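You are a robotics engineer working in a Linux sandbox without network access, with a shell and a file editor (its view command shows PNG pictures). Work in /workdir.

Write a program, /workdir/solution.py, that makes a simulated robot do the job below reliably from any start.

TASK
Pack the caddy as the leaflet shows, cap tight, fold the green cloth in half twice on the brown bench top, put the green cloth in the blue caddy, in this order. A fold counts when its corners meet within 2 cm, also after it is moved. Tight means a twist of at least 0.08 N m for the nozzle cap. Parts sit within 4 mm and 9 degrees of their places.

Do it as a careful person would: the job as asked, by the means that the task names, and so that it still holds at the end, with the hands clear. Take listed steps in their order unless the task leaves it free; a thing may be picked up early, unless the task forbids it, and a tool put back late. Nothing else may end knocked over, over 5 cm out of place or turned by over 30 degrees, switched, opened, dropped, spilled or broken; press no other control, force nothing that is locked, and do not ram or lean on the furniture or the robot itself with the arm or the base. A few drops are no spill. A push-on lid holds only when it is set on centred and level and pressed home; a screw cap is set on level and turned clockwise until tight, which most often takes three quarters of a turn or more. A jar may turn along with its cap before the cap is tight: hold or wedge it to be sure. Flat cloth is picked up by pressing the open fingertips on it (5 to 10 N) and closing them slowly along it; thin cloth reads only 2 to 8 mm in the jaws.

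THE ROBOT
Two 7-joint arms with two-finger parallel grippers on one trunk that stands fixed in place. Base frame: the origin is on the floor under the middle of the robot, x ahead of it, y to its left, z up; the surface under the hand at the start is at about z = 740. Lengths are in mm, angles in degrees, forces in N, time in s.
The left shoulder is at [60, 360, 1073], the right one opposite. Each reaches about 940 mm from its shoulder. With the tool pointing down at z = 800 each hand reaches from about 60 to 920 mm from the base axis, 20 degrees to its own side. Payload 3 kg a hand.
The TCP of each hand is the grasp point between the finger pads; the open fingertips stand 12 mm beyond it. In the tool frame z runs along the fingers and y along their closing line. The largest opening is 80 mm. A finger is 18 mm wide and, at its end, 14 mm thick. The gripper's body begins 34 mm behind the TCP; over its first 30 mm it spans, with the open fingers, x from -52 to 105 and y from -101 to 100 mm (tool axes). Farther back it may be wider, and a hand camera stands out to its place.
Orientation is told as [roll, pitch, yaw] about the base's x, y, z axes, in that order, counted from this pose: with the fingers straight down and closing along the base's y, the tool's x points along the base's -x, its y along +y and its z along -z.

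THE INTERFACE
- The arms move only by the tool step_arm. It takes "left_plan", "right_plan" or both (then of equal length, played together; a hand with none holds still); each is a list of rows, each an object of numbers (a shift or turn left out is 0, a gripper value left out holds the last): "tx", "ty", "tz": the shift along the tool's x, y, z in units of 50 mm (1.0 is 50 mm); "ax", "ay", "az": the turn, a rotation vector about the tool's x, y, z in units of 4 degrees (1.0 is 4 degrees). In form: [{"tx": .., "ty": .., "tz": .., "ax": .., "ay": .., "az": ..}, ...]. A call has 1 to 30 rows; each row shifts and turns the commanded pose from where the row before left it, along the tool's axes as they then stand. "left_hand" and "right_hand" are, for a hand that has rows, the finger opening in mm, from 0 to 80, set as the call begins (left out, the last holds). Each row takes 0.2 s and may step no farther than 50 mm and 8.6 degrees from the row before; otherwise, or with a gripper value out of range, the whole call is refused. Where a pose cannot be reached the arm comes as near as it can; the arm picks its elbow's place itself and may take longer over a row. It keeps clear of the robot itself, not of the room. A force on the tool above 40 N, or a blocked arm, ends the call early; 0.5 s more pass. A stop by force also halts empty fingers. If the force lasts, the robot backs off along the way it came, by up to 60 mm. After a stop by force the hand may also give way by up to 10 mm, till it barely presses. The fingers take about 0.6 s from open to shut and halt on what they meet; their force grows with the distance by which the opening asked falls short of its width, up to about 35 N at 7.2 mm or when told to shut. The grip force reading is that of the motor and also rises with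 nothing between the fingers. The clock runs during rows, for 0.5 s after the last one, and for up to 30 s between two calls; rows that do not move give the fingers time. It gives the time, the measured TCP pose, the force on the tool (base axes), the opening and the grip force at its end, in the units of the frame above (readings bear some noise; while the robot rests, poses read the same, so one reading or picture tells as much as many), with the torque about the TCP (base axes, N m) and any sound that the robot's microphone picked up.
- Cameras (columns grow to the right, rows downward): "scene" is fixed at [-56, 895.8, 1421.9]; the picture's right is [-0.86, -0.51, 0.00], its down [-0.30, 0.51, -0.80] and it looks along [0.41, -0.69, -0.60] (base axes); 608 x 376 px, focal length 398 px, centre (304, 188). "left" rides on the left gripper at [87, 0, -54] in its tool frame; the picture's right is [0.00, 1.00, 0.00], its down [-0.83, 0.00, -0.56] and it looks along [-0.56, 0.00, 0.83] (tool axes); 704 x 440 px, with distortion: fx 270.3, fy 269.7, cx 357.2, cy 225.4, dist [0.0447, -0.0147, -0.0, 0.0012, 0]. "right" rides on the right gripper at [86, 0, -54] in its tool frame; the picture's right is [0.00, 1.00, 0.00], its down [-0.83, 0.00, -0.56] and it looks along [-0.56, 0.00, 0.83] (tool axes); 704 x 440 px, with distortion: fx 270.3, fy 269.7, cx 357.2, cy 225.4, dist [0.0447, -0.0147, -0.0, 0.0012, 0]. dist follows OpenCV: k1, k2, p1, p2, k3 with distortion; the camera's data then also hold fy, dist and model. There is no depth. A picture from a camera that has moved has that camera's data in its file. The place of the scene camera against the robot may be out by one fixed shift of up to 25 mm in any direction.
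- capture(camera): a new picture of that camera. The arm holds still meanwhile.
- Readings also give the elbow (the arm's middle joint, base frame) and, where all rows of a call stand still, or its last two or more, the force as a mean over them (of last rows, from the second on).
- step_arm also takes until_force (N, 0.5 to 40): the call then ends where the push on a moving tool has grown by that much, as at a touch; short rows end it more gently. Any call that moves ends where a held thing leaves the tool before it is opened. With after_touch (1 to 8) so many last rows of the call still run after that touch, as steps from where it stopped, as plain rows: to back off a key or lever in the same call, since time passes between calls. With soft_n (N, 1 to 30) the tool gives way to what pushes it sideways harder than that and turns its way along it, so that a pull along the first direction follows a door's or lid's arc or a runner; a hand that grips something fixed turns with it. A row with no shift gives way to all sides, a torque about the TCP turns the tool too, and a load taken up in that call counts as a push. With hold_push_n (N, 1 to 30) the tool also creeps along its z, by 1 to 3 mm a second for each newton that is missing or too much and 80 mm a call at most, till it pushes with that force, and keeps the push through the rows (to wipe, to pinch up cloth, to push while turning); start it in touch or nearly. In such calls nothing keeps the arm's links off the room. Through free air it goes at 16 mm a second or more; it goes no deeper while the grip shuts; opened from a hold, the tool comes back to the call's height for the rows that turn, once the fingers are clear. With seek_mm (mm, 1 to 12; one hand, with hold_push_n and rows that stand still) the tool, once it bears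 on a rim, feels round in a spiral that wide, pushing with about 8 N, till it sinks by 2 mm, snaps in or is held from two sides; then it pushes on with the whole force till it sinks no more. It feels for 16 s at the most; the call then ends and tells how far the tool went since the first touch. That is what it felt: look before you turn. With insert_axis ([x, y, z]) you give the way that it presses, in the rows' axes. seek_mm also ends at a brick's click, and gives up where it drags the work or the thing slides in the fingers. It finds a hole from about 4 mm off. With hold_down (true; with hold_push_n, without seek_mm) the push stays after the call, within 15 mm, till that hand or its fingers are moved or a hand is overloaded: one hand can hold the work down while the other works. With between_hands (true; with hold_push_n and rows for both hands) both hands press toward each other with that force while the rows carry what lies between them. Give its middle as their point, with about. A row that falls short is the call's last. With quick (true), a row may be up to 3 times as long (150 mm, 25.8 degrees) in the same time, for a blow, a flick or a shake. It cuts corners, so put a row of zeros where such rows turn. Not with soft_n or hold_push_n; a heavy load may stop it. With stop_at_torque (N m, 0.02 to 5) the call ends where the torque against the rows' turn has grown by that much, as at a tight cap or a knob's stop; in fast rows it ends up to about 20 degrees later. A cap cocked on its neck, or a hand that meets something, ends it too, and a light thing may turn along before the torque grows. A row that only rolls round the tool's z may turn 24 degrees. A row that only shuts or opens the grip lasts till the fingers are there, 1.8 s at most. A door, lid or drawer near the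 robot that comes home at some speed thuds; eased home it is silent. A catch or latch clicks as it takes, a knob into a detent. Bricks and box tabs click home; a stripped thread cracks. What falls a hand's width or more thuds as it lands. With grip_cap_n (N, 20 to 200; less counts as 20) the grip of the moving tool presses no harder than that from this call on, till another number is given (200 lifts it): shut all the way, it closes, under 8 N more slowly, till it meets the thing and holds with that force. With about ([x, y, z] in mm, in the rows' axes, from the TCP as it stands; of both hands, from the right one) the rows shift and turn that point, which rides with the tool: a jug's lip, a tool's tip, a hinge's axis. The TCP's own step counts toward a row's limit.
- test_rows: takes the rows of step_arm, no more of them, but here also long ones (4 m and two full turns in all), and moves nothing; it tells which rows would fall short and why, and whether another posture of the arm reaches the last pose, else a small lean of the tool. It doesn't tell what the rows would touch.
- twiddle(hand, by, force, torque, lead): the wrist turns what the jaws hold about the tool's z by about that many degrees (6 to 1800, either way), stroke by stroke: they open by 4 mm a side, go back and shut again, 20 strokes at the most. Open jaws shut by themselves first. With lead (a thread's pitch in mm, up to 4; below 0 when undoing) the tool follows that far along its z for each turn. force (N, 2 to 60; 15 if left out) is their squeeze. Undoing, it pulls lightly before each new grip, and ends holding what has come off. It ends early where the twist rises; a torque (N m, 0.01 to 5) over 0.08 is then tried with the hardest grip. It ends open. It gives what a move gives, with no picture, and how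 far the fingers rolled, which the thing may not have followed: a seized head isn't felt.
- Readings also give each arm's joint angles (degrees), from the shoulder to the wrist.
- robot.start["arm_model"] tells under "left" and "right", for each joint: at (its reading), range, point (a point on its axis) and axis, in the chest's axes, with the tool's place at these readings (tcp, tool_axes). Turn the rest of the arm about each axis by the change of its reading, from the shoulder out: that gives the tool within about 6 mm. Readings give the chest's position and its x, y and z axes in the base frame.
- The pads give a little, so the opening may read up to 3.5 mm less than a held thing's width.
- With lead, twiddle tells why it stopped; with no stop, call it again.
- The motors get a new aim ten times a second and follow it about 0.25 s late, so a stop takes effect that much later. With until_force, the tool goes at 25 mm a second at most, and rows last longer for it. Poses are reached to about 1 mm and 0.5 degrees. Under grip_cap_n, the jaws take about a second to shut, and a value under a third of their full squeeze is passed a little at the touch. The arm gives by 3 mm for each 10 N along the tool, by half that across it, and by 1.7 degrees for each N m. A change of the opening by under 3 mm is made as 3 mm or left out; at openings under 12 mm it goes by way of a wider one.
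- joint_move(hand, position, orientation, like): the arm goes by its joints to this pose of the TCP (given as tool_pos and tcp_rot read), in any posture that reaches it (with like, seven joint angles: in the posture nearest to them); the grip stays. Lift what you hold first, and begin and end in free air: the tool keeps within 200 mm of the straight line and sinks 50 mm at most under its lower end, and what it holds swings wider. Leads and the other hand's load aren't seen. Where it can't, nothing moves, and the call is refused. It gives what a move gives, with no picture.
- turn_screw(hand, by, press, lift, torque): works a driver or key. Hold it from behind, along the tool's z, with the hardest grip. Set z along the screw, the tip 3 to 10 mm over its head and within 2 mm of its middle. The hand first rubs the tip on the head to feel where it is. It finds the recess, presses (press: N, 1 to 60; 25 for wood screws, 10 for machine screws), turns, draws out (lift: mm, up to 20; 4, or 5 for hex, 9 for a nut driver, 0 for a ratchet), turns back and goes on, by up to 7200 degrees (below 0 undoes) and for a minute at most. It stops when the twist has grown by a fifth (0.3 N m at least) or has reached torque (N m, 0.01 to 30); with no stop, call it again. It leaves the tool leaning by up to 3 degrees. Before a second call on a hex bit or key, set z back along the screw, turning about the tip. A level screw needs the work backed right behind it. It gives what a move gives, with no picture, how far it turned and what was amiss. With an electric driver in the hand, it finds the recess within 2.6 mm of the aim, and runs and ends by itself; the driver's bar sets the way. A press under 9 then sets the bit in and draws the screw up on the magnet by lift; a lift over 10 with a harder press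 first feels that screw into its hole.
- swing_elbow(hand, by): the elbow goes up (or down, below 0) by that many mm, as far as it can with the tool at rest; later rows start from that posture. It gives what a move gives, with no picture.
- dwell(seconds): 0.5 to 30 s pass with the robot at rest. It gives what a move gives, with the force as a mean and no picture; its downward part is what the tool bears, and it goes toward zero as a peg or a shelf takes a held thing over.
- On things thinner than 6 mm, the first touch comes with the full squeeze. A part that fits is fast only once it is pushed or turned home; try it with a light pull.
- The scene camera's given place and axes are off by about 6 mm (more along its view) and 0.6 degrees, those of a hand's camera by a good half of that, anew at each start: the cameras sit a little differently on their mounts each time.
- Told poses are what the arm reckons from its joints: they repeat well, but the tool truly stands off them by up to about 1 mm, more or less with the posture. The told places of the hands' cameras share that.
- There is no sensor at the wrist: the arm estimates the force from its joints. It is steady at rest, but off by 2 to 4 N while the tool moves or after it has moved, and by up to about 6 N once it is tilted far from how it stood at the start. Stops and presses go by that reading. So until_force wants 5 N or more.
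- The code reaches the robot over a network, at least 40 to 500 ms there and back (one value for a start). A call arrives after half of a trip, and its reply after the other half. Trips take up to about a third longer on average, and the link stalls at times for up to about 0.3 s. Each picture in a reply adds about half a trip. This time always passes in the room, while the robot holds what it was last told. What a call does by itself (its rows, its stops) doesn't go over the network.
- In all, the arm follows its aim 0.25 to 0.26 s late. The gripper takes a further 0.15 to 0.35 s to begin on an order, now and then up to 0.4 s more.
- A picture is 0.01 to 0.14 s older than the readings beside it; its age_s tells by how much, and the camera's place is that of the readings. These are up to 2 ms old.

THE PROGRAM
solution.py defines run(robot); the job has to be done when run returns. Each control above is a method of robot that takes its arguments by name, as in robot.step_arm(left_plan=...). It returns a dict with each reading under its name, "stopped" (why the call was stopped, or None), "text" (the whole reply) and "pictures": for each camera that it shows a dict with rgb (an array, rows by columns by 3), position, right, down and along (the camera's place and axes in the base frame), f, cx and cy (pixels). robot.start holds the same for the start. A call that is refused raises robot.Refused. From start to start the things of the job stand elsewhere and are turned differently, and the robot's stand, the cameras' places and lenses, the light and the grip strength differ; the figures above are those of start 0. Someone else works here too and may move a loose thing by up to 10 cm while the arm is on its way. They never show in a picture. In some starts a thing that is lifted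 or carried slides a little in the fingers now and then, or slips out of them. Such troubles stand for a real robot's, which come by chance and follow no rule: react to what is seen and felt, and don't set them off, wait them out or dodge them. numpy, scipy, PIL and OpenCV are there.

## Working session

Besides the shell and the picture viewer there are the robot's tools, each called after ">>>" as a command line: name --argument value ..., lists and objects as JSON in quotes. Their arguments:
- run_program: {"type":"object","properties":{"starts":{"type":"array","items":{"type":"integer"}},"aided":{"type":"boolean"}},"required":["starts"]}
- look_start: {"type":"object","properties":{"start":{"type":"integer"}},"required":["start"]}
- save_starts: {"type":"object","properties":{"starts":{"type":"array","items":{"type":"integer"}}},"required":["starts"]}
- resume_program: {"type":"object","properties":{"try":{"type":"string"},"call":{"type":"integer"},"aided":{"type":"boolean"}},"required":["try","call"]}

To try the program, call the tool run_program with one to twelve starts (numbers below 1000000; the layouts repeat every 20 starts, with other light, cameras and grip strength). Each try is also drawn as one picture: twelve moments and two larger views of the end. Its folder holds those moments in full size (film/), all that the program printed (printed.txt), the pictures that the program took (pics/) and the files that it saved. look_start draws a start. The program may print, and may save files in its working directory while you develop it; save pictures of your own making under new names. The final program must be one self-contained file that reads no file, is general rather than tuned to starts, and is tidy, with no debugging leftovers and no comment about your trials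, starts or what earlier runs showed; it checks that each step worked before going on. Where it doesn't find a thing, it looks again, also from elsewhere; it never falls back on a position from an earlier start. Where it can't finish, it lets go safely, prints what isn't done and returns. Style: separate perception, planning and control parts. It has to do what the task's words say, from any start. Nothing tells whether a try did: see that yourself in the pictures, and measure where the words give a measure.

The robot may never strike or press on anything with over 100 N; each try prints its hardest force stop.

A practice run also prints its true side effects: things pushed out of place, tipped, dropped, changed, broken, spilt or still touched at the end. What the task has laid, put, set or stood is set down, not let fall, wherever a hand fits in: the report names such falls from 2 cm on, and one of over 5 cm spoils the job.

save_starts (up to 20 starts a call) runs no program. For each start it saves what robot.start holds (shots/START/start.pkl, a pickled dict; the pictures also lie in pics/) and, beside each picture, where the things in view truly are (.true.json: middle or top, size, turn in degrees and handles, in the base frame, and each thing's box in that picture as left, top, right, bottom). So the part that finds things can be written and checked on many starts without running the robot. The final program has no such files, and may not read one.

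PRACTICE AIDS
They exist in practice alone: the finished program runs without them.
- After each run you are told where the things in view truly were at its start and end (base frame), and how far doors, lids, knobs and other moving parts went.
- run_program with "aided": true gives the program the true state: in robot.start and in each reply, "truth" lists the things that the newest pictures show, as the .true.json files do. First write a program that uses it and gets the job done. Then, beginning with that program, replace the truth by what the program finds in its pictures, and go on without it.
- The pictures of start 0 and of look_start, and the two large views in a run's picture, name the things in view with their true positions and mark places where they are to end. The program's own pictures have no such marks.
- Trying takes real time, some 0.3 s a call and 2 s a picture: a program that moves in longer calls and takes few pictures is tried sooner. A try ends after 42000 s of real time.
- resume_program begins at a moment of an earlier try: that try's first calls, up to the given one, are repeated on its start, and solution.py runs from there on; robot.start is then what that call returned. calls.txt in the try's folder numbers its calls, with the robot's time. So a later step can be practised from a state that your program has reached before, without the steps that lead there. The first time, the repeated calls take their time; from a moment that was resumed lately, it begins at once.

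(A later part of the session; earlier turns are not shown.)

```bash
cd /workdir; cat src/d_two_hands.py; cat dev/log.py dev/xc.py dev/x20.py dev/x22.py dev/x24.py
```

```text
SIDE = {"right": -1, "left": 1}
INSETS = (22, 14, 29)
CLAMP_LEAN = 70
FOLD_LEANS = {"right": (45, 57), "left": (45, 34, 25, 15)}
STOW_LEANS = {"right": (30, 24, 18), "left": (35, 45, 50)}
FOLD_TIP = 28
FOLD_OPENING, STOW_OPENING = 22, 30  # wide enough for the springy creases to slip out
STOW_TIPS = (28, 22, 16)
ARMS_APART = 135.0
GENTLE_REACH = 385.0  # nearer to its shoulder than this, an arm cannot press gently

Duet = namedtuple("Duet", "cost routes label")
Figure = namedtuple("Figure", "label options")
Shove = namedtuple("Shove", "cost hand route after")
Option = namedtuple("Option", "cost way")


def neighbours(bench):
    """Points round the room that things on the next bench may take up."""
    x, y, z = np.mgrid[70:600:14, 33:300:14, 0:150:14].reshape(3, -1)
    top = np.where(x < 260, 70, 140)
    shell = (z == top) | ((z < top) & ((y == 33) | (x == 70))) | ((z > 70) & (x == 266))
    return np.c_[x + bench.near, y + bench.left, z + BENCH][shell]


def hem_up(hand, lean):
    """Tool axes for holding an edge that runs along y from its end, with the wrist leaning outward."""
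    return tool_axes(90 * SIDE[hand], -lean)


def lift_and_lay(pinch, end, swing):
    """From a pinch on the sheet's middle line: up till both halves hang, turned by the swing, and down toward +y."""
    half, R = SHEET[1] / 2 + 2, turn(UP, swing) @ pinch.R
    laying = ((-half - 20, half + 22, 0), (20 - half, half - 8, 0), (10 - half / 2, half / 2 + 8, 4), (-27, 47, 8),
              (0, 25, 8), (0, 55, 8), (5, 135, 0))
    return ([aloft(pinch), pinch + UP * 80, pinch, pinch.at_height(BENCH + half + 25)]
            + [Pose(end + (0, y, BENCH + z), turn(X, -lean) @ R) for y, z, lean in laying])


def slant_at(hand, bench):
    """How far the wrist may stand toward the robot at the near edge: the nearer the edge, the less."""
    return 9 if hand == "left" else np.interp(bench.near, (245, 295, 345), (4, 7.5, 9))


def to_overhang(hand, bench, y):
    """Sideways onto cloth that hangs over the near edge, one finger above it and one below.

    A hand that cannot slant enough to come near the edge rolls instead, and scoops the hem up.
    """
    side, slant = SIDE[hand], slant_at(hand, bench)
    roll = 1.6 * max(7.5 - slant, 0)
    tool = Pose((bench.near - 36 + 2 * slant + 0.95 * roll, y, BENCH + 9),
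                turn(UP, side * slant) @ turn(X, -side * CLAMP_LEAN) @ tool_axes(0) @ turn(UP, roll))
    above = tool + (0, side * 66, 95)
    return [aloft(above), above, tool + Y * side * 62, tool]


def peel(hand, clamp, lean, steps):
    """From the clamp, steps (ahead, up, share of the turn that brings the hem up, share of a yaw that eases it).

    As the hands come upright they draw a little together, for a stretched hem snaps aside when let go.
    """
    ease, inward = 30 * (hand == "right"), -SIDE[hand] * (3.5 + (CLAMP_LEAN - lean) / 8)
    return [Pose(clamp.p + (x, inward * share, z), turn(UP, ease * yaw) @ blend(clamp.R, hem_up(hand, lean), share))
            for x, z, share, yaw in steps]


def tipped(tool, onward, angle):
    """The tool turned so that the upright hem in it leans onward."""
    return Pose(tool.p, turn(np.cross(UP, onward), angle) @ tool.R)


def wipe_off(tool, onward):
    """With the fingers a little open: leaves the hem to fall forward, and goes up."""
    return [tool + (onward * ahead + UP * up) for ahead, up in ((40, 4), (40, 50), (0, 135))]


def fold_over(hand, clamp, lean, pull):
    """The strip's near end in an arc to its far end; at first the whole strip is drawn nearer by the pull."""
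    steps = ((0, 82, 0, 0), (35, 88, 0.3, 0.7), (95, 110, 1, 1), (175, 160, 1, 0.8), (250, 83, 1, 0.3), (335, 41, 1, 0))
    *way, landing = (pose + X * -pull for pose in peel(hand, clamp, lean, steps))
    landing = tipped(landing, X, FOLD_TIP)
    return [*way, landing, *wipe_off(landing, X)]


def carry_over(hand, clamp, lean, tip, place):
    """The packet lifted till it hangs, and drawn in over the far wall of a place whose y = 0 stands for that of the base.

    The wall keeps it taut, so that the crease does not roll; the less the hem is bent at last, the less the layers slide.
    """
    way = peel(hand, clamp, 45, ((0, 82, 0, 0), (35, 90, 0.3, 0.7), (100, 130, 1, 1), (160, 245, 1, 0.8)))
    y, onward = peel(hand, clamp, lean, [(0, 0, 1, 0)])[0].p[1], place.R @ -X
    steps = ((140, 250, 45), (152, 174, 45), (80, 125, 45), (15, 90, 35), (-55, 58, tip))
    way += [tipped(place @ Pose((x, y, z), hem_up(hand, lean)), onward, angle) for x, z, angle in steps]
    return way + wipe_off(way[-1], onward)


def shove_way(press, swing, goal, inside):
    """Fingers pressed on the cloth turn it by the swing, if need be farther inside the bench, and draw it to a goal."""
    stop = Pose(goal + X * np.clip(press.p[0] - goal[0], 0, inside)).at_height(press.p[2]).p
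    overshoot = np.clip(swing / 30, -3, 3)
    way = [Pose(press.p + (stop - press.p) * share, turn(UP, (swing + overshoot) * share) @ press.R)
           for share in np.arange(1, 7) / 6]
    end = Pose(goal, turn(UP, swing) @ press.R).at_height(press.p[2])
    return [aloft(press), press + UP * 80, press + UP * 8, *way, end, aloft(end)]


class ClothPlanner:
    """Finds ways for one arm, or for both together, to work on the cloth."""

    def __init__(self, arms, states, scene, bench):
        self.arms, self.states, self.bench, self.caddy = arms, states, bench, scene.poses["caddy"]
        self.obstacles = Obstacles(scene.clouds() + [neighbours(bench)], self.caddy)

    def routes(self, hand, options, opening):
        """For each option, the routes in which the hand and the arm keep off the obstacles."""
        found = self.arms[hand].routes([option.way for option in options], *self.states[hand])
        for option, routes in zip(options, found):
            poses = (pose for a, b in zip(option.way[1:], option.way[2:]) for pose in a.steps_to(b, 60, 30)) if routes else ()
            cost = option.cost + crowding(self.obstacles.least_gap(hand_shape(opening), poses))
            yield [route._replace(cost=route.cost + cost) for route in routes
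                   if cost < np.inf and self.obstacles.arm_gap(route.bones) > 0]

    def duets(self, figures, opening):
        """The best pairs of routes, each from the options of one figure, in which the arms keep apart."""
        routes = {hand: self.routes(hand, [option for figure in figures for option in figure.options[hand]], opening)
                  for hand in HANDS}
        pairs, shape = [], hand_shape(opening)
        for figure in figures:
            rights, lefts = (by_cost(route for _ in figure.options[hand] for route in next(routes[hand]))[:24]
                             for hand in HANDS)
            for right, left in itertools.product(rights, lefts):
                gap = norm(right.bones[:, :, None] - left.bones[:, None], axis=3).min()
                if gap > ARMS_APART:
                    cost = right.cost + left.cost + max(190 - gap, 0) / 2
                    pairs.append(Duet(cost, {"right": right, "left": left}, figure.label))

        @functools.lru_cache(None)
        def hands_apart(*ways):
            return min(shape.distance(a.inverse() @ b @ shape.points).min() for a, b in zip(*ways))

        duets = (duet._replace(cost=duet.cost + crowding(hands_apart(*(tuple(r.way) for r in duet.routes.values())) - 4))
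                 for duet in by_cost(pairs))
        return by_cost(itertools.islice((duet for duet in duets if duet.cost < np.inf), 120))

    def first_fold(self, cloth):
        """Both hands pinch the sheet's long middle line; it ends along x, to the left of the free edges."""
        along, figures = unit(cloth.middle_of(1) - cloth.middle_of(-1)), []
        pinches = {hand: cloth.middle_of(SIDE[hand]) - along * SIDE[hand] * 20 + UP * (BENCH + 25) for hand in HANDS}
        span, swing = norm(pinches["left"] - pinches["right"]), -heading(along)
        x = max(self.bench.near + 210, 480)
        for dx, dy in ((20 * (x < 500), 0), (0, 0), (20, 35)):
            crease = vec(x + dx, self.caddy.p[1] + 355 + dy, 0)
            figures.append(Figure(None, {hand: [
                Option(abs(tilt) / 8, lift_and_lay(Pose(pinches[hand], tool_axes(yaw - swing, tilt)),
                                                   crease + X * SIDE[hand] * span / 2, swing))
                for yaw in (0, 180) for tilt in (0, -15, 15, -28, 28)] for hand in HANDS}))
        return self.duets(figures, 50)

    def second_fold(self, ends, roughly=False):
        """For each pair of y at which the strip's near corners may lie."""
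        figures = []
        for pair, pull in itertools.product(ends, (0, 35, 70)[:1 + 2 * (self.bench.near > 320)]):
            figures.append(Figure(pair, {hand: [
                Option(cost + abs(lean - 45) / 5 + pull / 40, way + fold_over(hand, way[-1], lean, pull))
                for cost, way in self.clamps(hand, y, roughly) for lean in FOLD_LEANS[hand]]
                for hand, y in zip(HANDS, pair)}))
        return self.duets(figures, FOLD_OPENING)

    def stowing(self, ends, roughly=False):
        """For each pair of y at which the packet's near corners may lie."""
        figures = []
        for pair, shift in itertools.product(ends, (10, 5, 0, 15)[:1 if roughly else 4]):
            place = self.caddy @ Pose(COMPARTMENT + Y * (shift - np.mean(pair)))
            figures.append(Figure(pair, {hand: [
                Option(cost + k + shift / 6 + (STOW_TIPS[0] - tip) / 1.5, way + carry_over(hand, way[-1], lean, tip, place))
                for cost, way in self.clamps(hand, y, roughly) for k, lean in enumerate(STOW_LEANS[hand])
                for tip in STOW_TIPS]
                for hand, y in zip(HANDS, pair)}))
        return self.duets(figures, STOW_OPENING)

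    def clamps(self, hand, y, roughly):
        """Ways onto the overhang from its end at this y. Rough planning leaves the other insets to spare."""
        return [Option(abs(inset - INSETS[0]) / 1.2, to_overhang(hand, self.bench, y - SIDE[hand] * inset))
                for inset in INSETS[:1 if roughly else None]]

    def edge_places(self):
        """Pairs of y between which the folded cloth could hang over the near edge."""
        return [(left - PACKET[1] - 6, left) for left in np.arange(self.caddy.p[1] + 390, self.bench.left - 40, 10)]

    def shoves(self, cloth, swing, goal, presses):
        """Routes, best first, in which one hand turns the cloth by the swing and takes its centre to the goal.

        presses: where the fingers may press, as (cost, pose) from the cloth's centre with x ahead.
        Where no arm can do it all at once, the routes do a part of it.
        """
        frame, inside = Pose(cloth.centre, turn(UP, heading(cloth.ahead))), 55 * (abs(swing) > 30)
        swings, found = [swing] + [swing - 360 * np.sign(swing)] * int(abs(swing) > 150), []
        beside = vec(max(frame.p[0], goal[0] + inside), goal[1], 0)
        parts = [(1, goal, 0), (1, beside, 20), (0.5, (frame.p + goal + X * inside) / 2, 35), (1, frame.p, 25),
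                 (1, beside - Y * 70, 30), (0.5, frame.p, 45)]
        for share, end, penalty in [part for part in parts if inside or part[1] is goal or norm(part[1] - frame.p) > 40]:
            for (hand, arm), angle in itertools.product(self.arms.items(), np.multiply(swings, share)):
                after, options = Pose(end, turn(UP, angle) @ frame.R), []
                for (cost, spot), flip, tilt in itertools.product(presses, (0, 180), (0, -18, 18, -27, 27)):
                    press = frame @ spot @ Pose(UP * (BENCH + 16 + abs(tilt) / 9), tool_axes(flip, tilt))
                    way = shove_way(press, angle, after @ spot.p, inside)
                    places = np.array([pose.p for pose in way])
                    if (norm(flat(places - arm.shoulder), axis=1).min() > GENTLE_REACH
                            and places[:, 0].min() > self.bench.near + 45):
                        options.append(Option(cost + penalty + abs(tilt) / 3, way))
                found += [Shove(route.cost, hand, route, after)
                          for routes in self.routes(hand, options, 78) for route in routes]
            if any(shove.cost < 28 for shove in found):
                break
        return by_cost(found)


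# ---------------- dev: logging
import os,re,time,pickle,builtins,traceback,sys
np.set_printoptions(precision=1,suppress=True,linewidth=220)
_log=open('log.txt','a',buffering=1); T0=time.time()
def log(*a): builtins.print(*a,file=_log)
def start_no():
    m=re.search(r'start(\d+)',os.getcwd()); return int(m.group(1)) if m else -1
def where(): return '>'.join(f.name for f in traceback.extract_stack() if f.filename==__file__ and f.name not in ('where','run','wrapped','call','move','go','__call__','<lambda>','traced','_run'))
def ps(T): return '%s/%s'%(np.round(T.p,1),np.round([heading(T.R[:,0]) if T.R[2,2]>.7 else heading(T.R[:,2]),np.degrees(np.arccos(np.clip(T.R[2,2],-1,1)))],1)) if T is not None else 'None'
class Spy:
    def __init__(s,r): s.r=r; s.start=dict(r.start); s.start.setdefault('arm_model',pickle.load(open('/workdir/shots/0/start.pkl','rb'))['arm_model']); s.Refused=r.Refused; s.n=0; s.k=0; s.last=r.start; s.truth=r.start.get('truth'); globals()['SPY']=s
    def __getattr__(s,name):
        def wrapped(**kw):
            try: r=getattr(s.r,name)(**kw)
            except s.r.Refused as e: log('   REFUSED',name,e); raise
            s.n+=1; s.truth=r.get('truth',s.truth)
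            if name=='capture':
                cam=kw['camera']; pic=dict(r['pictures'][cam]); pic['rgb']=cv2.imencode('.png',pic['rgb'])[1]
                pickle.dump(dict(pic=pic,cam=cam,where=where(),truth=s.truth,name=globals().get('NOW'),reading={k:v for k,v in s.last.items() if k not in('pictures','truth')},mount=[(m.p,m.R) for m in [BODY.mounts.get(cam,Pose())]][0],scene={k:(v.p,v.R) for k,v in SCENE.poses.items()}),open('v%03d.pkl'%s.k,'wb'))
                log('   #%d pic v%03d'%(s.n,s.k),where()); s.k+=1; return r
            s.last=r; hs=[h for h in HANDS if h+'_plan' in kw or kw.get('hand')==h]
            ex=[l for l in r['text'].split('\n') if l and not re.match(r'(left_|right_|time|chest|left joints|right joints|stops so far|stopped: None)',l)]
            log('   #%d %s t%.0f(%d)'%(s.n,name[:5],r['time'],time.time()-T0),where().split('>')[-1],{k:v for k,v in kw.items() if k in('until_force','hold_push_n','seek_mm')} or '',*['%s %s %s F%s w%s q%s'%(h[0],r[h+'_tool_pos'],r[h+'_tcp_rot'],r[h+'_ft_force'],r[h+'_grip_width'],np.round(r[h+'_joint angles']).astype(int).tolist()) for h in hs],ex or '')
            return r
        return wrapped
def trace(owner,name,show=None,before=None):
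    f=owner[name] if isinstance(owner,dict) else getattr(owner,name)
    def traced(*a,**k):
        if before: before(*a,**k)
        t=time.process_time()
        try: r=f(*a,**k)
        except Exception as e: log('!!',name,type(e).__name__,e); raise
        if show: log(name,show(r,*a,**k),'[%.1fs]'%(time.process_time()-t))
        return r
    if isinstance(owner,dict): owner[name]=traced
    else: setattr(owner,name,traced)
TN={'bottle':'square bottle','cap':'nozzle cap','brush':'round brush','pencil':'flat pencil','first pad':'clamp pad','second pad':'clamp pad','caddy':'blue caddy','leaflet':'leaflet'}
def tru(name,pose):
    if not SPY.truth or name not in TN or pose is None: return ''
    c=pose@(PARTS[name].middle if name in PARTS else UP*21); ts=[t for t in SPY.truth if t['name']==TN[name] and 'centre' in t]
    if not ts: return 'unseen'
    t=min(ts,key=lambda t:norm(c-t['centre'])); return 'err %s true %s yaw %s tilt %s'%(c-t['centre'],t['centre'],t['yaw'],t['tilt'])
dd=lambda T:'(%d,%d)'%(wrap(heading(T.R[:,1])-90),round(np.degrees(np.arctan2(-T.R[2,0],-T.R[2,2]))))
def show_plan(r,*a,**k): return 'NONE' if not r else 'n%d c%.0f w%.0f/%d %s %s rows %s'%(len(r),r[0].cost,r[0].grasp.width,r[0].pick.opening,dd(r[0].pick.tool),dd(r[0].place.tool),r[0].route.by_rows)
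G=globals()
trace(PartPlanner,'direct',show_plan); trace(PartPlanner,'aside',show_plan)
trace(Scene,'refit',lambda r,s,n,*a,**k:'%s %s q%.2f %s'%(n,ps(r[0]),r[1],tru(n,r[0])))
trace(G,'refine_grasp',lambda r,v,p,g,e:'d %s %s'%((r.pose.inverse()@g.pose).p,tru(NOW,v.tool@r.pose.inverse())))
trace(G,'calibrate',lambda r,*a:'%s %s %s q%.2f'%(r[0].p,np.round(rotation_vector(r[0].R),2).tolist(),ps(r[1]),r[2]))
trace(Packer,'take',None,lambda s,n,t:(G.update(NOW=n),log('== TAKE',n)))
trace(Finder,'enter',lambda r,s,n,p,q,least=0:'%s %s q%.2f %s'%(n,ps(p),q,tru(n,p) if n in PARTS else ''))
trace(Packer,'recover',None,lambda s,t:log('== RECOVER',t))
trace(Body,'__init__',None,lambda s,r:G.update(BODY=s)); trace(Scene,'__init__',None,lambda s:G.update(SCENE=s))
_run=run
def run(robot):
    try: _run(Spy(robot))
    except Exception: log(traceback.format_exc()); builtins.print('CRASH',traceback.format_exc()[-200:])
def restore(run,k,body,scene):
    d=pickle.load(open('/workdir/runs/%s/v%03d.pkl'%(run,k),'rb')); body.mounts[d['cam']]=Pose(*d['mount']); scene.poses.update({n:Pose(*v) for n,v in d['scene'].items()})
def truths(*names): log('TRUTH',[(t['name'],t.get('centre'),t.get('yaw'),t.get('tilt')) for t in SPY.truth or [] if any(n in t['name'] for n in names)])

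# ---------------- dev: cloth only
def own():
    t=[t for t in SPY.truth or [] if t['name']=='green cloth']
    return np.array(t[0]['own_corners']) if t else None
def spr(c): return round(norm(c[:,None]-c[None],axis=2).max(),1)
def show_cloth(c,F):
    o=own(); 
    if o is None: return 'size %s'%c.size
    e=[(p-o[norm(flat(o)-p,axis=1).argmin()])[:2].round().astype(int).tolist() for p in c.corners.values() if norm(flat(o)-p,axis=1).min()<30]
    s='size %s full %.2f centre %s head %.1f err %s own %s'%(c.size,c.fullness,c.centre[:2],heading(c.ahead),e,o.round().astype(int).tolist())
    if c.measures(STRIP): s+=' FOLD1 %s'%[(o[i]-o[j])[:2].round().astype(int).tolist() for i in range(4) for j in range(4) if norm(o[i]-o[j])<100 and o[i,2]>o[j,2]]
    if c.measures(PACKET): i=np.argsort(o[:,2]); s+=' SPREAD %s %s'%(spr(o),(o[i]-o[i[0]])[1:].round().astype(int).tolist())
    return s
def sd(d,k): return 'NONE' if not d else 'c%.0f n%d %s '%(d[0].cost,len(d),np.round(d[0].label) if d[0].label else '')+' '.join('%s%.0f%s%s'%(h[0],r.cost,dd(r.way[k]),r.way[k].p.round().astype(int)) for h,r in d[0].routes.items())
trace(Folder,'find_cloth',show_cloth)
trace(Folder,'prepare',lambda r,F:'%s err %s'%(F.bench,np.array(F.bench)-F.scene.poses['caddy'].p[:2]-(-175,645)))
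trace(Folder,'far_corners',lambda r,F:'%s own %s'%(r,own().round().astype(int).tolist()))
trace(Folder,'clamp',lambda r,F,c,d:'w %s own %s'%([F.body.opening(h) for h in HANDS],own().round().astype(int).tolist()))
trace(ClothPlanner,'first_fold',lambda r,*a,**k:sd(r,2)); trace(ClothPlanner,'second_fold',lambda r,*a,**k:sd(r,9)); trace(ClothPlanner,'stowing',lambda r,*a,**k:sd(r,12))
trace(ClothPlanner,'shoves',lambda s,*a:'NONE' if not s else 'c%.0f %s %s->%s to %s %.0f'%(s[0].cost,s[0].hand,dd(s[0].route.way[1]),dd(s[0].route.way[-1]),s[0].after.p.round(),heading(s[0].after.R[:,0])))
trace(Folder,'recover',None,lambda s:log('== RECOVER'))
def _run(robot):
    body,scene=Body(robot),Scene(); P=Packer(body,scene); body.park('left'); view,caddy=P.overview()
    views=[view]+[body.look_from(HAND,caddy.p+e,y,caddy.p+t) for e,y,t in SURVEY[:2]]
    body.mounts[HAND],scene.poses['caddy'],q=calibrate(views,caddy)
    for k in PARTS: scene.poses[k]=scene.seat(k)
    F=Folder(body,scene)
    rec=F.recover
    def stop():
        rec(); G['NT']=G.get('NT',0)+1
        if NT>=3: raise SystemExit
    F.recover=stop
    try: print('RESULT',F.run(),spr(own()))
    except SystemExit: print('gave up')
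# corner traces
def st(tag):
    o=own()
    if o is None or spr(o)>110: return
    if 'IDX' not in G: G['IDX']=np.argsort(o[:,2])
    i=IDX; log('ST',tag,'L1',o[i[0]].round().astype(int).tolist(),(o[i[1:]]-o[i[0]]).round().astype(int).tolist(),spr(o))
_move=Body.move
def move(s,*a,**k):
    try: return _move(s,*a,**k)
    finally:
        w=where().split('>')
        if not {'reach','enter','park'}&set(w): st('>'.join(w[-2:]))
Body.move=move
def _run(robot):
    body,scene=Body(robot),Scene(); P,F=Packer(body,scene),Folder(body,scene)
    ok=P.run(); print('PACKED',ok,P.undone()); log('== PACKED',ok); truths('bottle','cap','brush','pencil','pad','caddy')
    rec=F.recover
    def stop():
        rec(); G['NT']=G.get('NT',0)+1
        if NT>=4: raise SystemExit
    F.recover=stop
    try: print('RESULT',F.run(),spr(own()))
    except SystemExit: print('gave up')
```

```bash
cd /workdir; cat dev/t16.py; cat dev/t32.py; grep -n "first_fold\|REFUSED\|RECOVER\|shoves\|!!" runs/054_start680/log.txt | tail -20 | cut -c1-260; grep -n "first_fold\|REFUSED\|RECOVER\|shoves\|!!" runs/054_start686/log.txt | tail -14 | cut -c1-260
```

```text
exec(open('/workdir/dev/ld.py').read())
import json
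class RR: pass
dd=lambda T:'(%d,%d)'%(wrap(heading(T.R[:,1])-90),round(np.degrees(np.arctan2(-T.R[2,0],-T.R[2,2]))))
class Fake(Cloth):
    def __init__(s,c):
        s.corners=c; length,width=(sum(key[k]*p for key,p in c.items())/2 for k in (0,1)); s.centre=sum(c.values())/4; s.ahead=unit(length+np.cross(width,UP))
def rect(c,size,a): return Fake({(e,s):flat(c)+direction(a)*e*size[0]/2+direction(a+90)*s*size[1]/2 for e in(-1,1) for s in(-1,1)})
def setup(n):
    r=RR(); r.start=load('shots/%d/start.pkl'%n); t=json.load(open('shots/%d/pics/000_scene.true.json'%n)); t=t['things'] if isinstance(t,dict) else t
    t={x['name']:x for x in t}; sc=Scene(); LAY=[(420,-60),(570,-110),(570,-110),(520,-110),(470,-160),(520,-160),(520,-60),(470,-210),(520,-110),(520,-210),(570,-210),(570,-210),(470,-110),(570,-160),(620,-160),(570,-60),(470,-110),(520,-210),(470,-110),(520,-160)]
    cx,cy=LAY[n]; sc.poses['caddy']=Pose((cx,cy,740))
    for k in PARTS: sc.poses[k]=sc.seat(k)
    sc.poses['leaflet']=Pose((cx+277,cy-130,740))
    F=Folder(Body(r),sc); F.bench=Bench(cx-175,cy+658); own=flat(t['green cloth']['own_corners']); m=own.mean(0)
    return F,Fake({(e,s):own[np.argmax((own-m)@(e/400,s/320,0))] for e in(-1,1) for s in(-1,1)}),cx,cy
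def sd(d,k): return 'NONE' if not d else 'c%.0f n%d %s '%(d[0].cost,len(d),np.round(d[0].label) if d[0].label else '')+' '.join('%s%.0f%s%s'%(h[0],r.cost,dd(r.way[k]),r.way[k].p.round().astype(int)) for h,r in d[0].routes.items())
def ss(s): return 'NONE' if not s else 'c%.0f %s %s->%s to %s %.0f'%(s[0].cost,s[0].hand,dd(s[0].route.way[1]),dd(s[0].route.way[-1]),s[0].after.p.round(),heading(s[0].after.R[:,0]))
if __name__=='__main__':
  for n in map(int,sys.argv[1:]):
    F,c,cx,cy=setup(n); P=F.planner(); t=time.time(); T=lambda:'%.0fs'%(time.time()-t)
    d=P.first_fold(c); print(n,(cx,cy),c.centre.round(),round(heading(c.ahead)),'F1',sd(d,2),T())
    x=(d[0].routes['left'].way[8].p+d[0].routes['right'].way[8].p)/2 if d else vec(cx+35,cy+355,0)
    d=P.second_fold(P.edge_places(),True); print('   F2',sd(d,9),T())
    if not d: continue
    y=np.mean(d[0].label); print('   S1',ss(P.shoves(rect(x-Y*70,STRIP,0),0,vec(cx-175-34+200,y,0),FOLDING.presses)),T()); px=d[0].routes['left'].way[9].p[0]-60
    d=P.stowing(P.edge_places(),True); print('   ST',sd(d,13),T())
    if not d: continue
    print('   S2',ss(P.shoves(rect(vec(px,y,0),PACKET,0),180,vec(cx-175-34+100,np.mean(d[0].label),0),PACKET_PRESSES)),T())
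    print('   ST',sd(P.stowing([d[0].label]),13),T())
    s=P.shoves(rect(vec(px,y,0),PACKET,0),180,vec(cx-175-34+100,np.mean(d[0].label),0),PACKET_PRESSES)
    for _ in range(2):
        if not s or s[0].after.p[0]<cx-175-34+101: break
        a=heading(s[0].after.R[:,0]); s=P.shoves(rect(s[0].after.p,PACKET,a),wrap(180-a),vec(cx-175-34+100,np.mean(d[0].label),0),PACKET_PRESSES); print('   S3',ss(s))
import glob,re,sys
out=[]
for f in sorted(glob.glob('runs/04[6-9]*/log.txt')+glob.glob('runs/0[5-9]*/log.txt')):
    L=open(f).read().split('\n'); plan=None; w=[]
    for l in L:
        if l.startswith('first_fold'): plan=l[11:].split(' [')[0]; w=[]
        if plan and 'hold_push_n\': 8' in l and ' grip' in l: w.append(re.findall(r' w([\d.]+)',l))
        if plan and l.startswith('find_cloth') and w:
            n=int(f.split('start')[1].split('/')[0]); m=re.search(r'FOLD1 (.*\]) \[',l)
            out.append((n%20,f[5:8],plan,w,m.group(1) if m else '?',re.search(r'size (\[[^\]]*\])',l).group(1))); break
for o in sorted(out): 
    if len(sys.argv)<2 or o[1]>=sys.argv[1]: print(*o)
316:== RECOVER the brush is not to be seen
356:== RECOVER the brush is not to be seen
394:== RECOVER the brush is not to be seen
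432:== RECOVER the brush is not to be seen
470:== RECOVER the brush is not to be seen
510:== RECOVER the brush is not to be seen
548:== RECOVER the brush is not to be seen
564:first_fold c23 n120  r5(-7,0)[301 349 765] l5(172,0)[662 302 765] [1.4s]
569:== RECOVER
581:first_fold c21 n120  r3(-7,0)[301 349 765] l5(172,0)[663 303 765] [1.4s]
586:== RECOVER
598:first_fold c21 n120  r3(-7,0)[301 349 765] l5(172,0)[662 303 765] [1.4s]
603:== RECOVER
615:first_fold c21 n120  r3(-7,0)[301 349 765] l5(172,0)[662 303 765] [1.5s]
620:== RECOVER
3507:   REFUSED joint_move it found no way there; nothing moved
3511:   REFUSED joint_move it found no way there; nothing moved
3515:   REFUSED joint_move it found no way there; nothing moved
3519:   REFUSED joint_move it found no way there; nothing moved
3523:   REFUSED joint_move it found no way there; nothing moved
3524:== RECOVER
3531:first_fold c66 n90  r43(-7,28)[389 391 765] l4(172,-28)[751 343 765] [0.7s]
3534:   REFUSED joint_move it found no way there; nothing moved
3538:   REFUSED joint_move it found no way there; nothing moved
3542:   REFUSED joint_move it found no way there; nothing moved
3546:   REFUSED joint_move it found no way there; nothing moved
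3550:   REFUSED joint_move it found no way there; nothing moved
3554:   REFUSED joint_move it found no way there; nothing moved
3555:== RECOVER
```

```bash
cd /workdir; sed -n 1,140p src/d_planning.py
```

```text
# ======================================================================================
# Planning
# ======================================================================================

HANDS = ("right", "left")
WRIST = 207.0
CRUISE = 1050.0
PARKING = {"right": (480, -280, CRUISE), "left": (480, 680, CRUISE)}
BENCH_CLUTTER = 165.0
EASY_POSTURE, EASY_RANGE = vec(0, 20, 0, 110, 0, 75, -45), vec(60, 70, 65, 70, 130, 75, 150)

Route = namedtuple("Route", "cost way joints bones by_rows")


def stacked(ways, length=30, angle=8):
    """Ways of equally many poses, cut into equally many short steps: places, axes, and the poses' steps."""
    p = np.array([[pose.p for pose in way] for way in ways])
    R = np.array([[pose.R for pose in way] for way in ways])
    places, axes, marks = [p[:, 0]], [R[:, 0]], [0]
    for k in range(1, p.shape[1]):
        shift = p[:, k] - p[:, k - 1]
        twist = Rotation.from_matrix(R[:, k - 1].transpose(0, 2, 1) @ R[:, k]).as_rotvec()
        count = int(max(norm(shift, axis=1).max() / length, np.degrees(norm(twist, axis=1).max()) / angle)) + 1
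        for share in np.arange(1, count + 1) / count:
            places.append(p[:, k - 1] + shift * share)
            axes.append(R[:, k - 1] @ Rotation.from_rotvec(twist * share).as_matrix())
        marks.append(len(places) - 1)
    return np.array(places), np.array(axes), marks


class Arm:
    """An arm's kinematics, for many postures at a time."""

    def __init__(self, start, hand):
        model = start["arm_model"][hand]
        chest = Pose(start["chest position"], np.array(start["chest axes"]).T)
        self.at = np.array(model["at"])
        self.low, self.high = np.array(model["range"]).T
        self.points, self.axes = chest @ model["point"], unit(np.array(model["axis"])) @ chest.R.T
        self.tool = chest @ Pose(model["tcp"], np.array(model["tool_axes"]).T)
        self.shoulder = self.points[1]
        self.cross = np.array([np.cross(np.eye(3), axis) for axis in self.axes])

    def chain(self, joints):
        """The tool's places and axes, and the joints' points and axes."""
        angle = np.radians(joints - self.at).T[..., None, None]
        turns = np.eye(3) + np.sin(angle) * self.cross[:, None] + (1 - np.cos(angle)) * (self.cross @ self.cross)[:, None]
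        R, shift, points, axes = np.broadcast_to(np.eye(3), turns[0].shape), 0, [], []
        for point, axis, one in zip(self.points, self.axes, turns):
            points.append(R @ point + shift)
            axes.append(R @ axis)
            R = R @ one
            shift = points[-1] - R @ point
        return R @ self.tool.p + shift, R @ self.tool.R, np.stack(points, 1), np.stack(axes, 1)

    def correction(self, joints, p, R, free, damping=1e-4):
        """The least change of the free joints toward the poses, and how far off they are."""
        place, frame, points, axes = self.chain(joints)
        twist = np.cross(frame, R, axis=1).sum(2) / 2
        past = np.einsum("nij,nij->n", frame, R) < 1
        twist[past] = unit(twist[past] + 1e-6)
        error = np.hstack([(p - place) / 500, twist])
        slopes = np.concatenate([np.cross(axes, place[:, None] - points) / 500, axes], 2) * free[..., None]
        pull = np.linalg.solve(slopes.transpose(0, 2, 1) @ slopes + damping * np.eye(6), error[..., None])
        return np.degrees((slopes @ pull)[..., 0]), np.abs(error).max(1)

    def postures(self, p, R):
        """Various postures that reach each of the poses, and the pose that each belongs to."""
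        seeds = np.array([(-0.7 * swing, 25, swing, 125, roll, 50, 0)
                          for swing in (0, -20, 20, -40, 40, -65, 65) for roll in (0, 110, -110)], float)
        owner = np.repeat(np.arange(len(p)), len(seeds))
        p, R, joints = p[owner], R[owner], np.tile(seeds, (len(p), 1))
        joints[:, 0] += heading((p - WRIST * R[..., 2] - self.shoulder).T)
        joints[:, 6] = wrap(heading(np.einsum("nij,ni->jn", self.chain(joints)[1], R[..., 0])) + 45) - 45
        free = np.tile(np.arange(7) != 2, (len(p), 1))
        for _ in range(16):
            change, error = self.correction(joints, p, R, free, 5e-4)
            change *= 30 / np.maximum(np.abs(change).max(1, keepdims=True), 30)
            joints = np.clip(joints + change, self.low, self.high)
        good = error < 2e-3
        keep = np.unique(np.c_[owner, (joints / 8).round()][good], axis=0, return_index=True)[1]
        return joints[good][keep], owner[good][keep]

    def bones(self, joints):
        """Points along the arm's middle line, from its foot to the hand."""
        place, frame, points, _ = self.chain(joints)
        knots = [points[:, 0] - UP * 300, points[:, 0], points[:, 3], points[:, 4]]
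        line = [a + (b - a) * share for a, b in zip(knots, knots[1:]) for share in (0, 0.25, 0.5, 0.75)]
        return np.stack(line + [points[:, 4], place - frame[..., 2] * WRIST, place - frame[..., 2] * 140], 1)

    def follow(self, joints, places, axes):
        """How the joints go when rows lead the tool through the poses, and how awkward that is."""
        path, stuck, lost = [], 0, False
        for p, R in zip(places, axes):
            free = np.ones(joints.shape, bool)
            for k in range(4):
                if k < 3 or not free.all():
                    change, error = self.correction(joints, p, R, free)
                    free &= (joints + change > self.low) & (joints + change < self.high)
                    joints = np.clip(joints + change, self.low, self.high)
            camera = np.abs(p + R @ vec(100, 0, -68)) - np.abs(self.shoulder)
            lost = lost | (error > 6e-3) | (norm(camera[:, :2], axis=1) < 116)
            stuck = stuck + ~free.all(1)
            path.append(joints)
        path = np.array(path)
        margin = np.minimum(np.minimum(path - self.low, self.high - path).min((0, 2)), 25)
        speed = np.abs(np.diff(path, axis=0, prepend=path[:1])).max((0, 2))
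        elbow = self.chain(path[::3].reshape(-1, 7))[2][:, 3, 2].reshape(-1, len(joints)).min(0)
        twisted = np.maximum(np.abs(path - EASY_POSTURE) - EASY_RANGE, 0).sum(2).max(0)
        cost = (twisted / 4 + 2 * stuck + 2 * np.maximum(12 - margin, 0) + 0.2 * (25 - margin) + 0.7 * np.maximum(speed - 15, 0)
                + np.maximum(1200 - elbow, 0) / 15 + np.maximum(50 - path[..., 3].min(0), 0) / 2)
        return path, np.where(lost, np.inf, cost)

    def routes(self, ways, now, tool, by_rows_only=False):
        """For each way, the postures to go it in, best first; entered by rows from the present one, or by joints."""
        if not ways:
            return []
        places, axes, marks = stacked(ways)
        lead = stacked([[tool, way[0]] for way in ways])
        path, entry = self.follow(np.tile(now, (len(ways), 1)), *lead[:2])
        either_way = [np.trace(tool.R.T @ way[0].R) < -0.97 for way in ways]
        joints, owner, entry = path[-1], np.arange(len(ways)), np.where(either_way, np.inf, entry / 4)
        if not by_rows_only:
            others, owners = self.postures(places[0], axes[0])
            joints, owner = np.vstack([joints, others]), np.concatenate([owner, owners])
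            entry = np.concatenate([entry, 2 + np.abs(others[:, 2]) / 30 + np.abs(others - now).max(1) / 100])
        path, cost = self.follow(joints, places[:, owner], axes[:, owner])
        cost, found = cost + entry, [[] for _ in ways]
        for k in np.argsort(cost)[:np.isfinite(cost).sum()]:
            if len(found[owner[k]]) < 8:
                bones = self.bones(path[marks, k])
                found[owner[k]].append(Route(cost[k], ways[owner[k]], joints[k], bones, k < len(ways)))
        return found

    def strain(self, pose):
        """A quick guess at how awkward a pose is for the arm."""
        reach = pose.back(WRIST).p - self.shoulder
        return max(380 - norm(reach), norm(reach) - 720, 0) / 10
```

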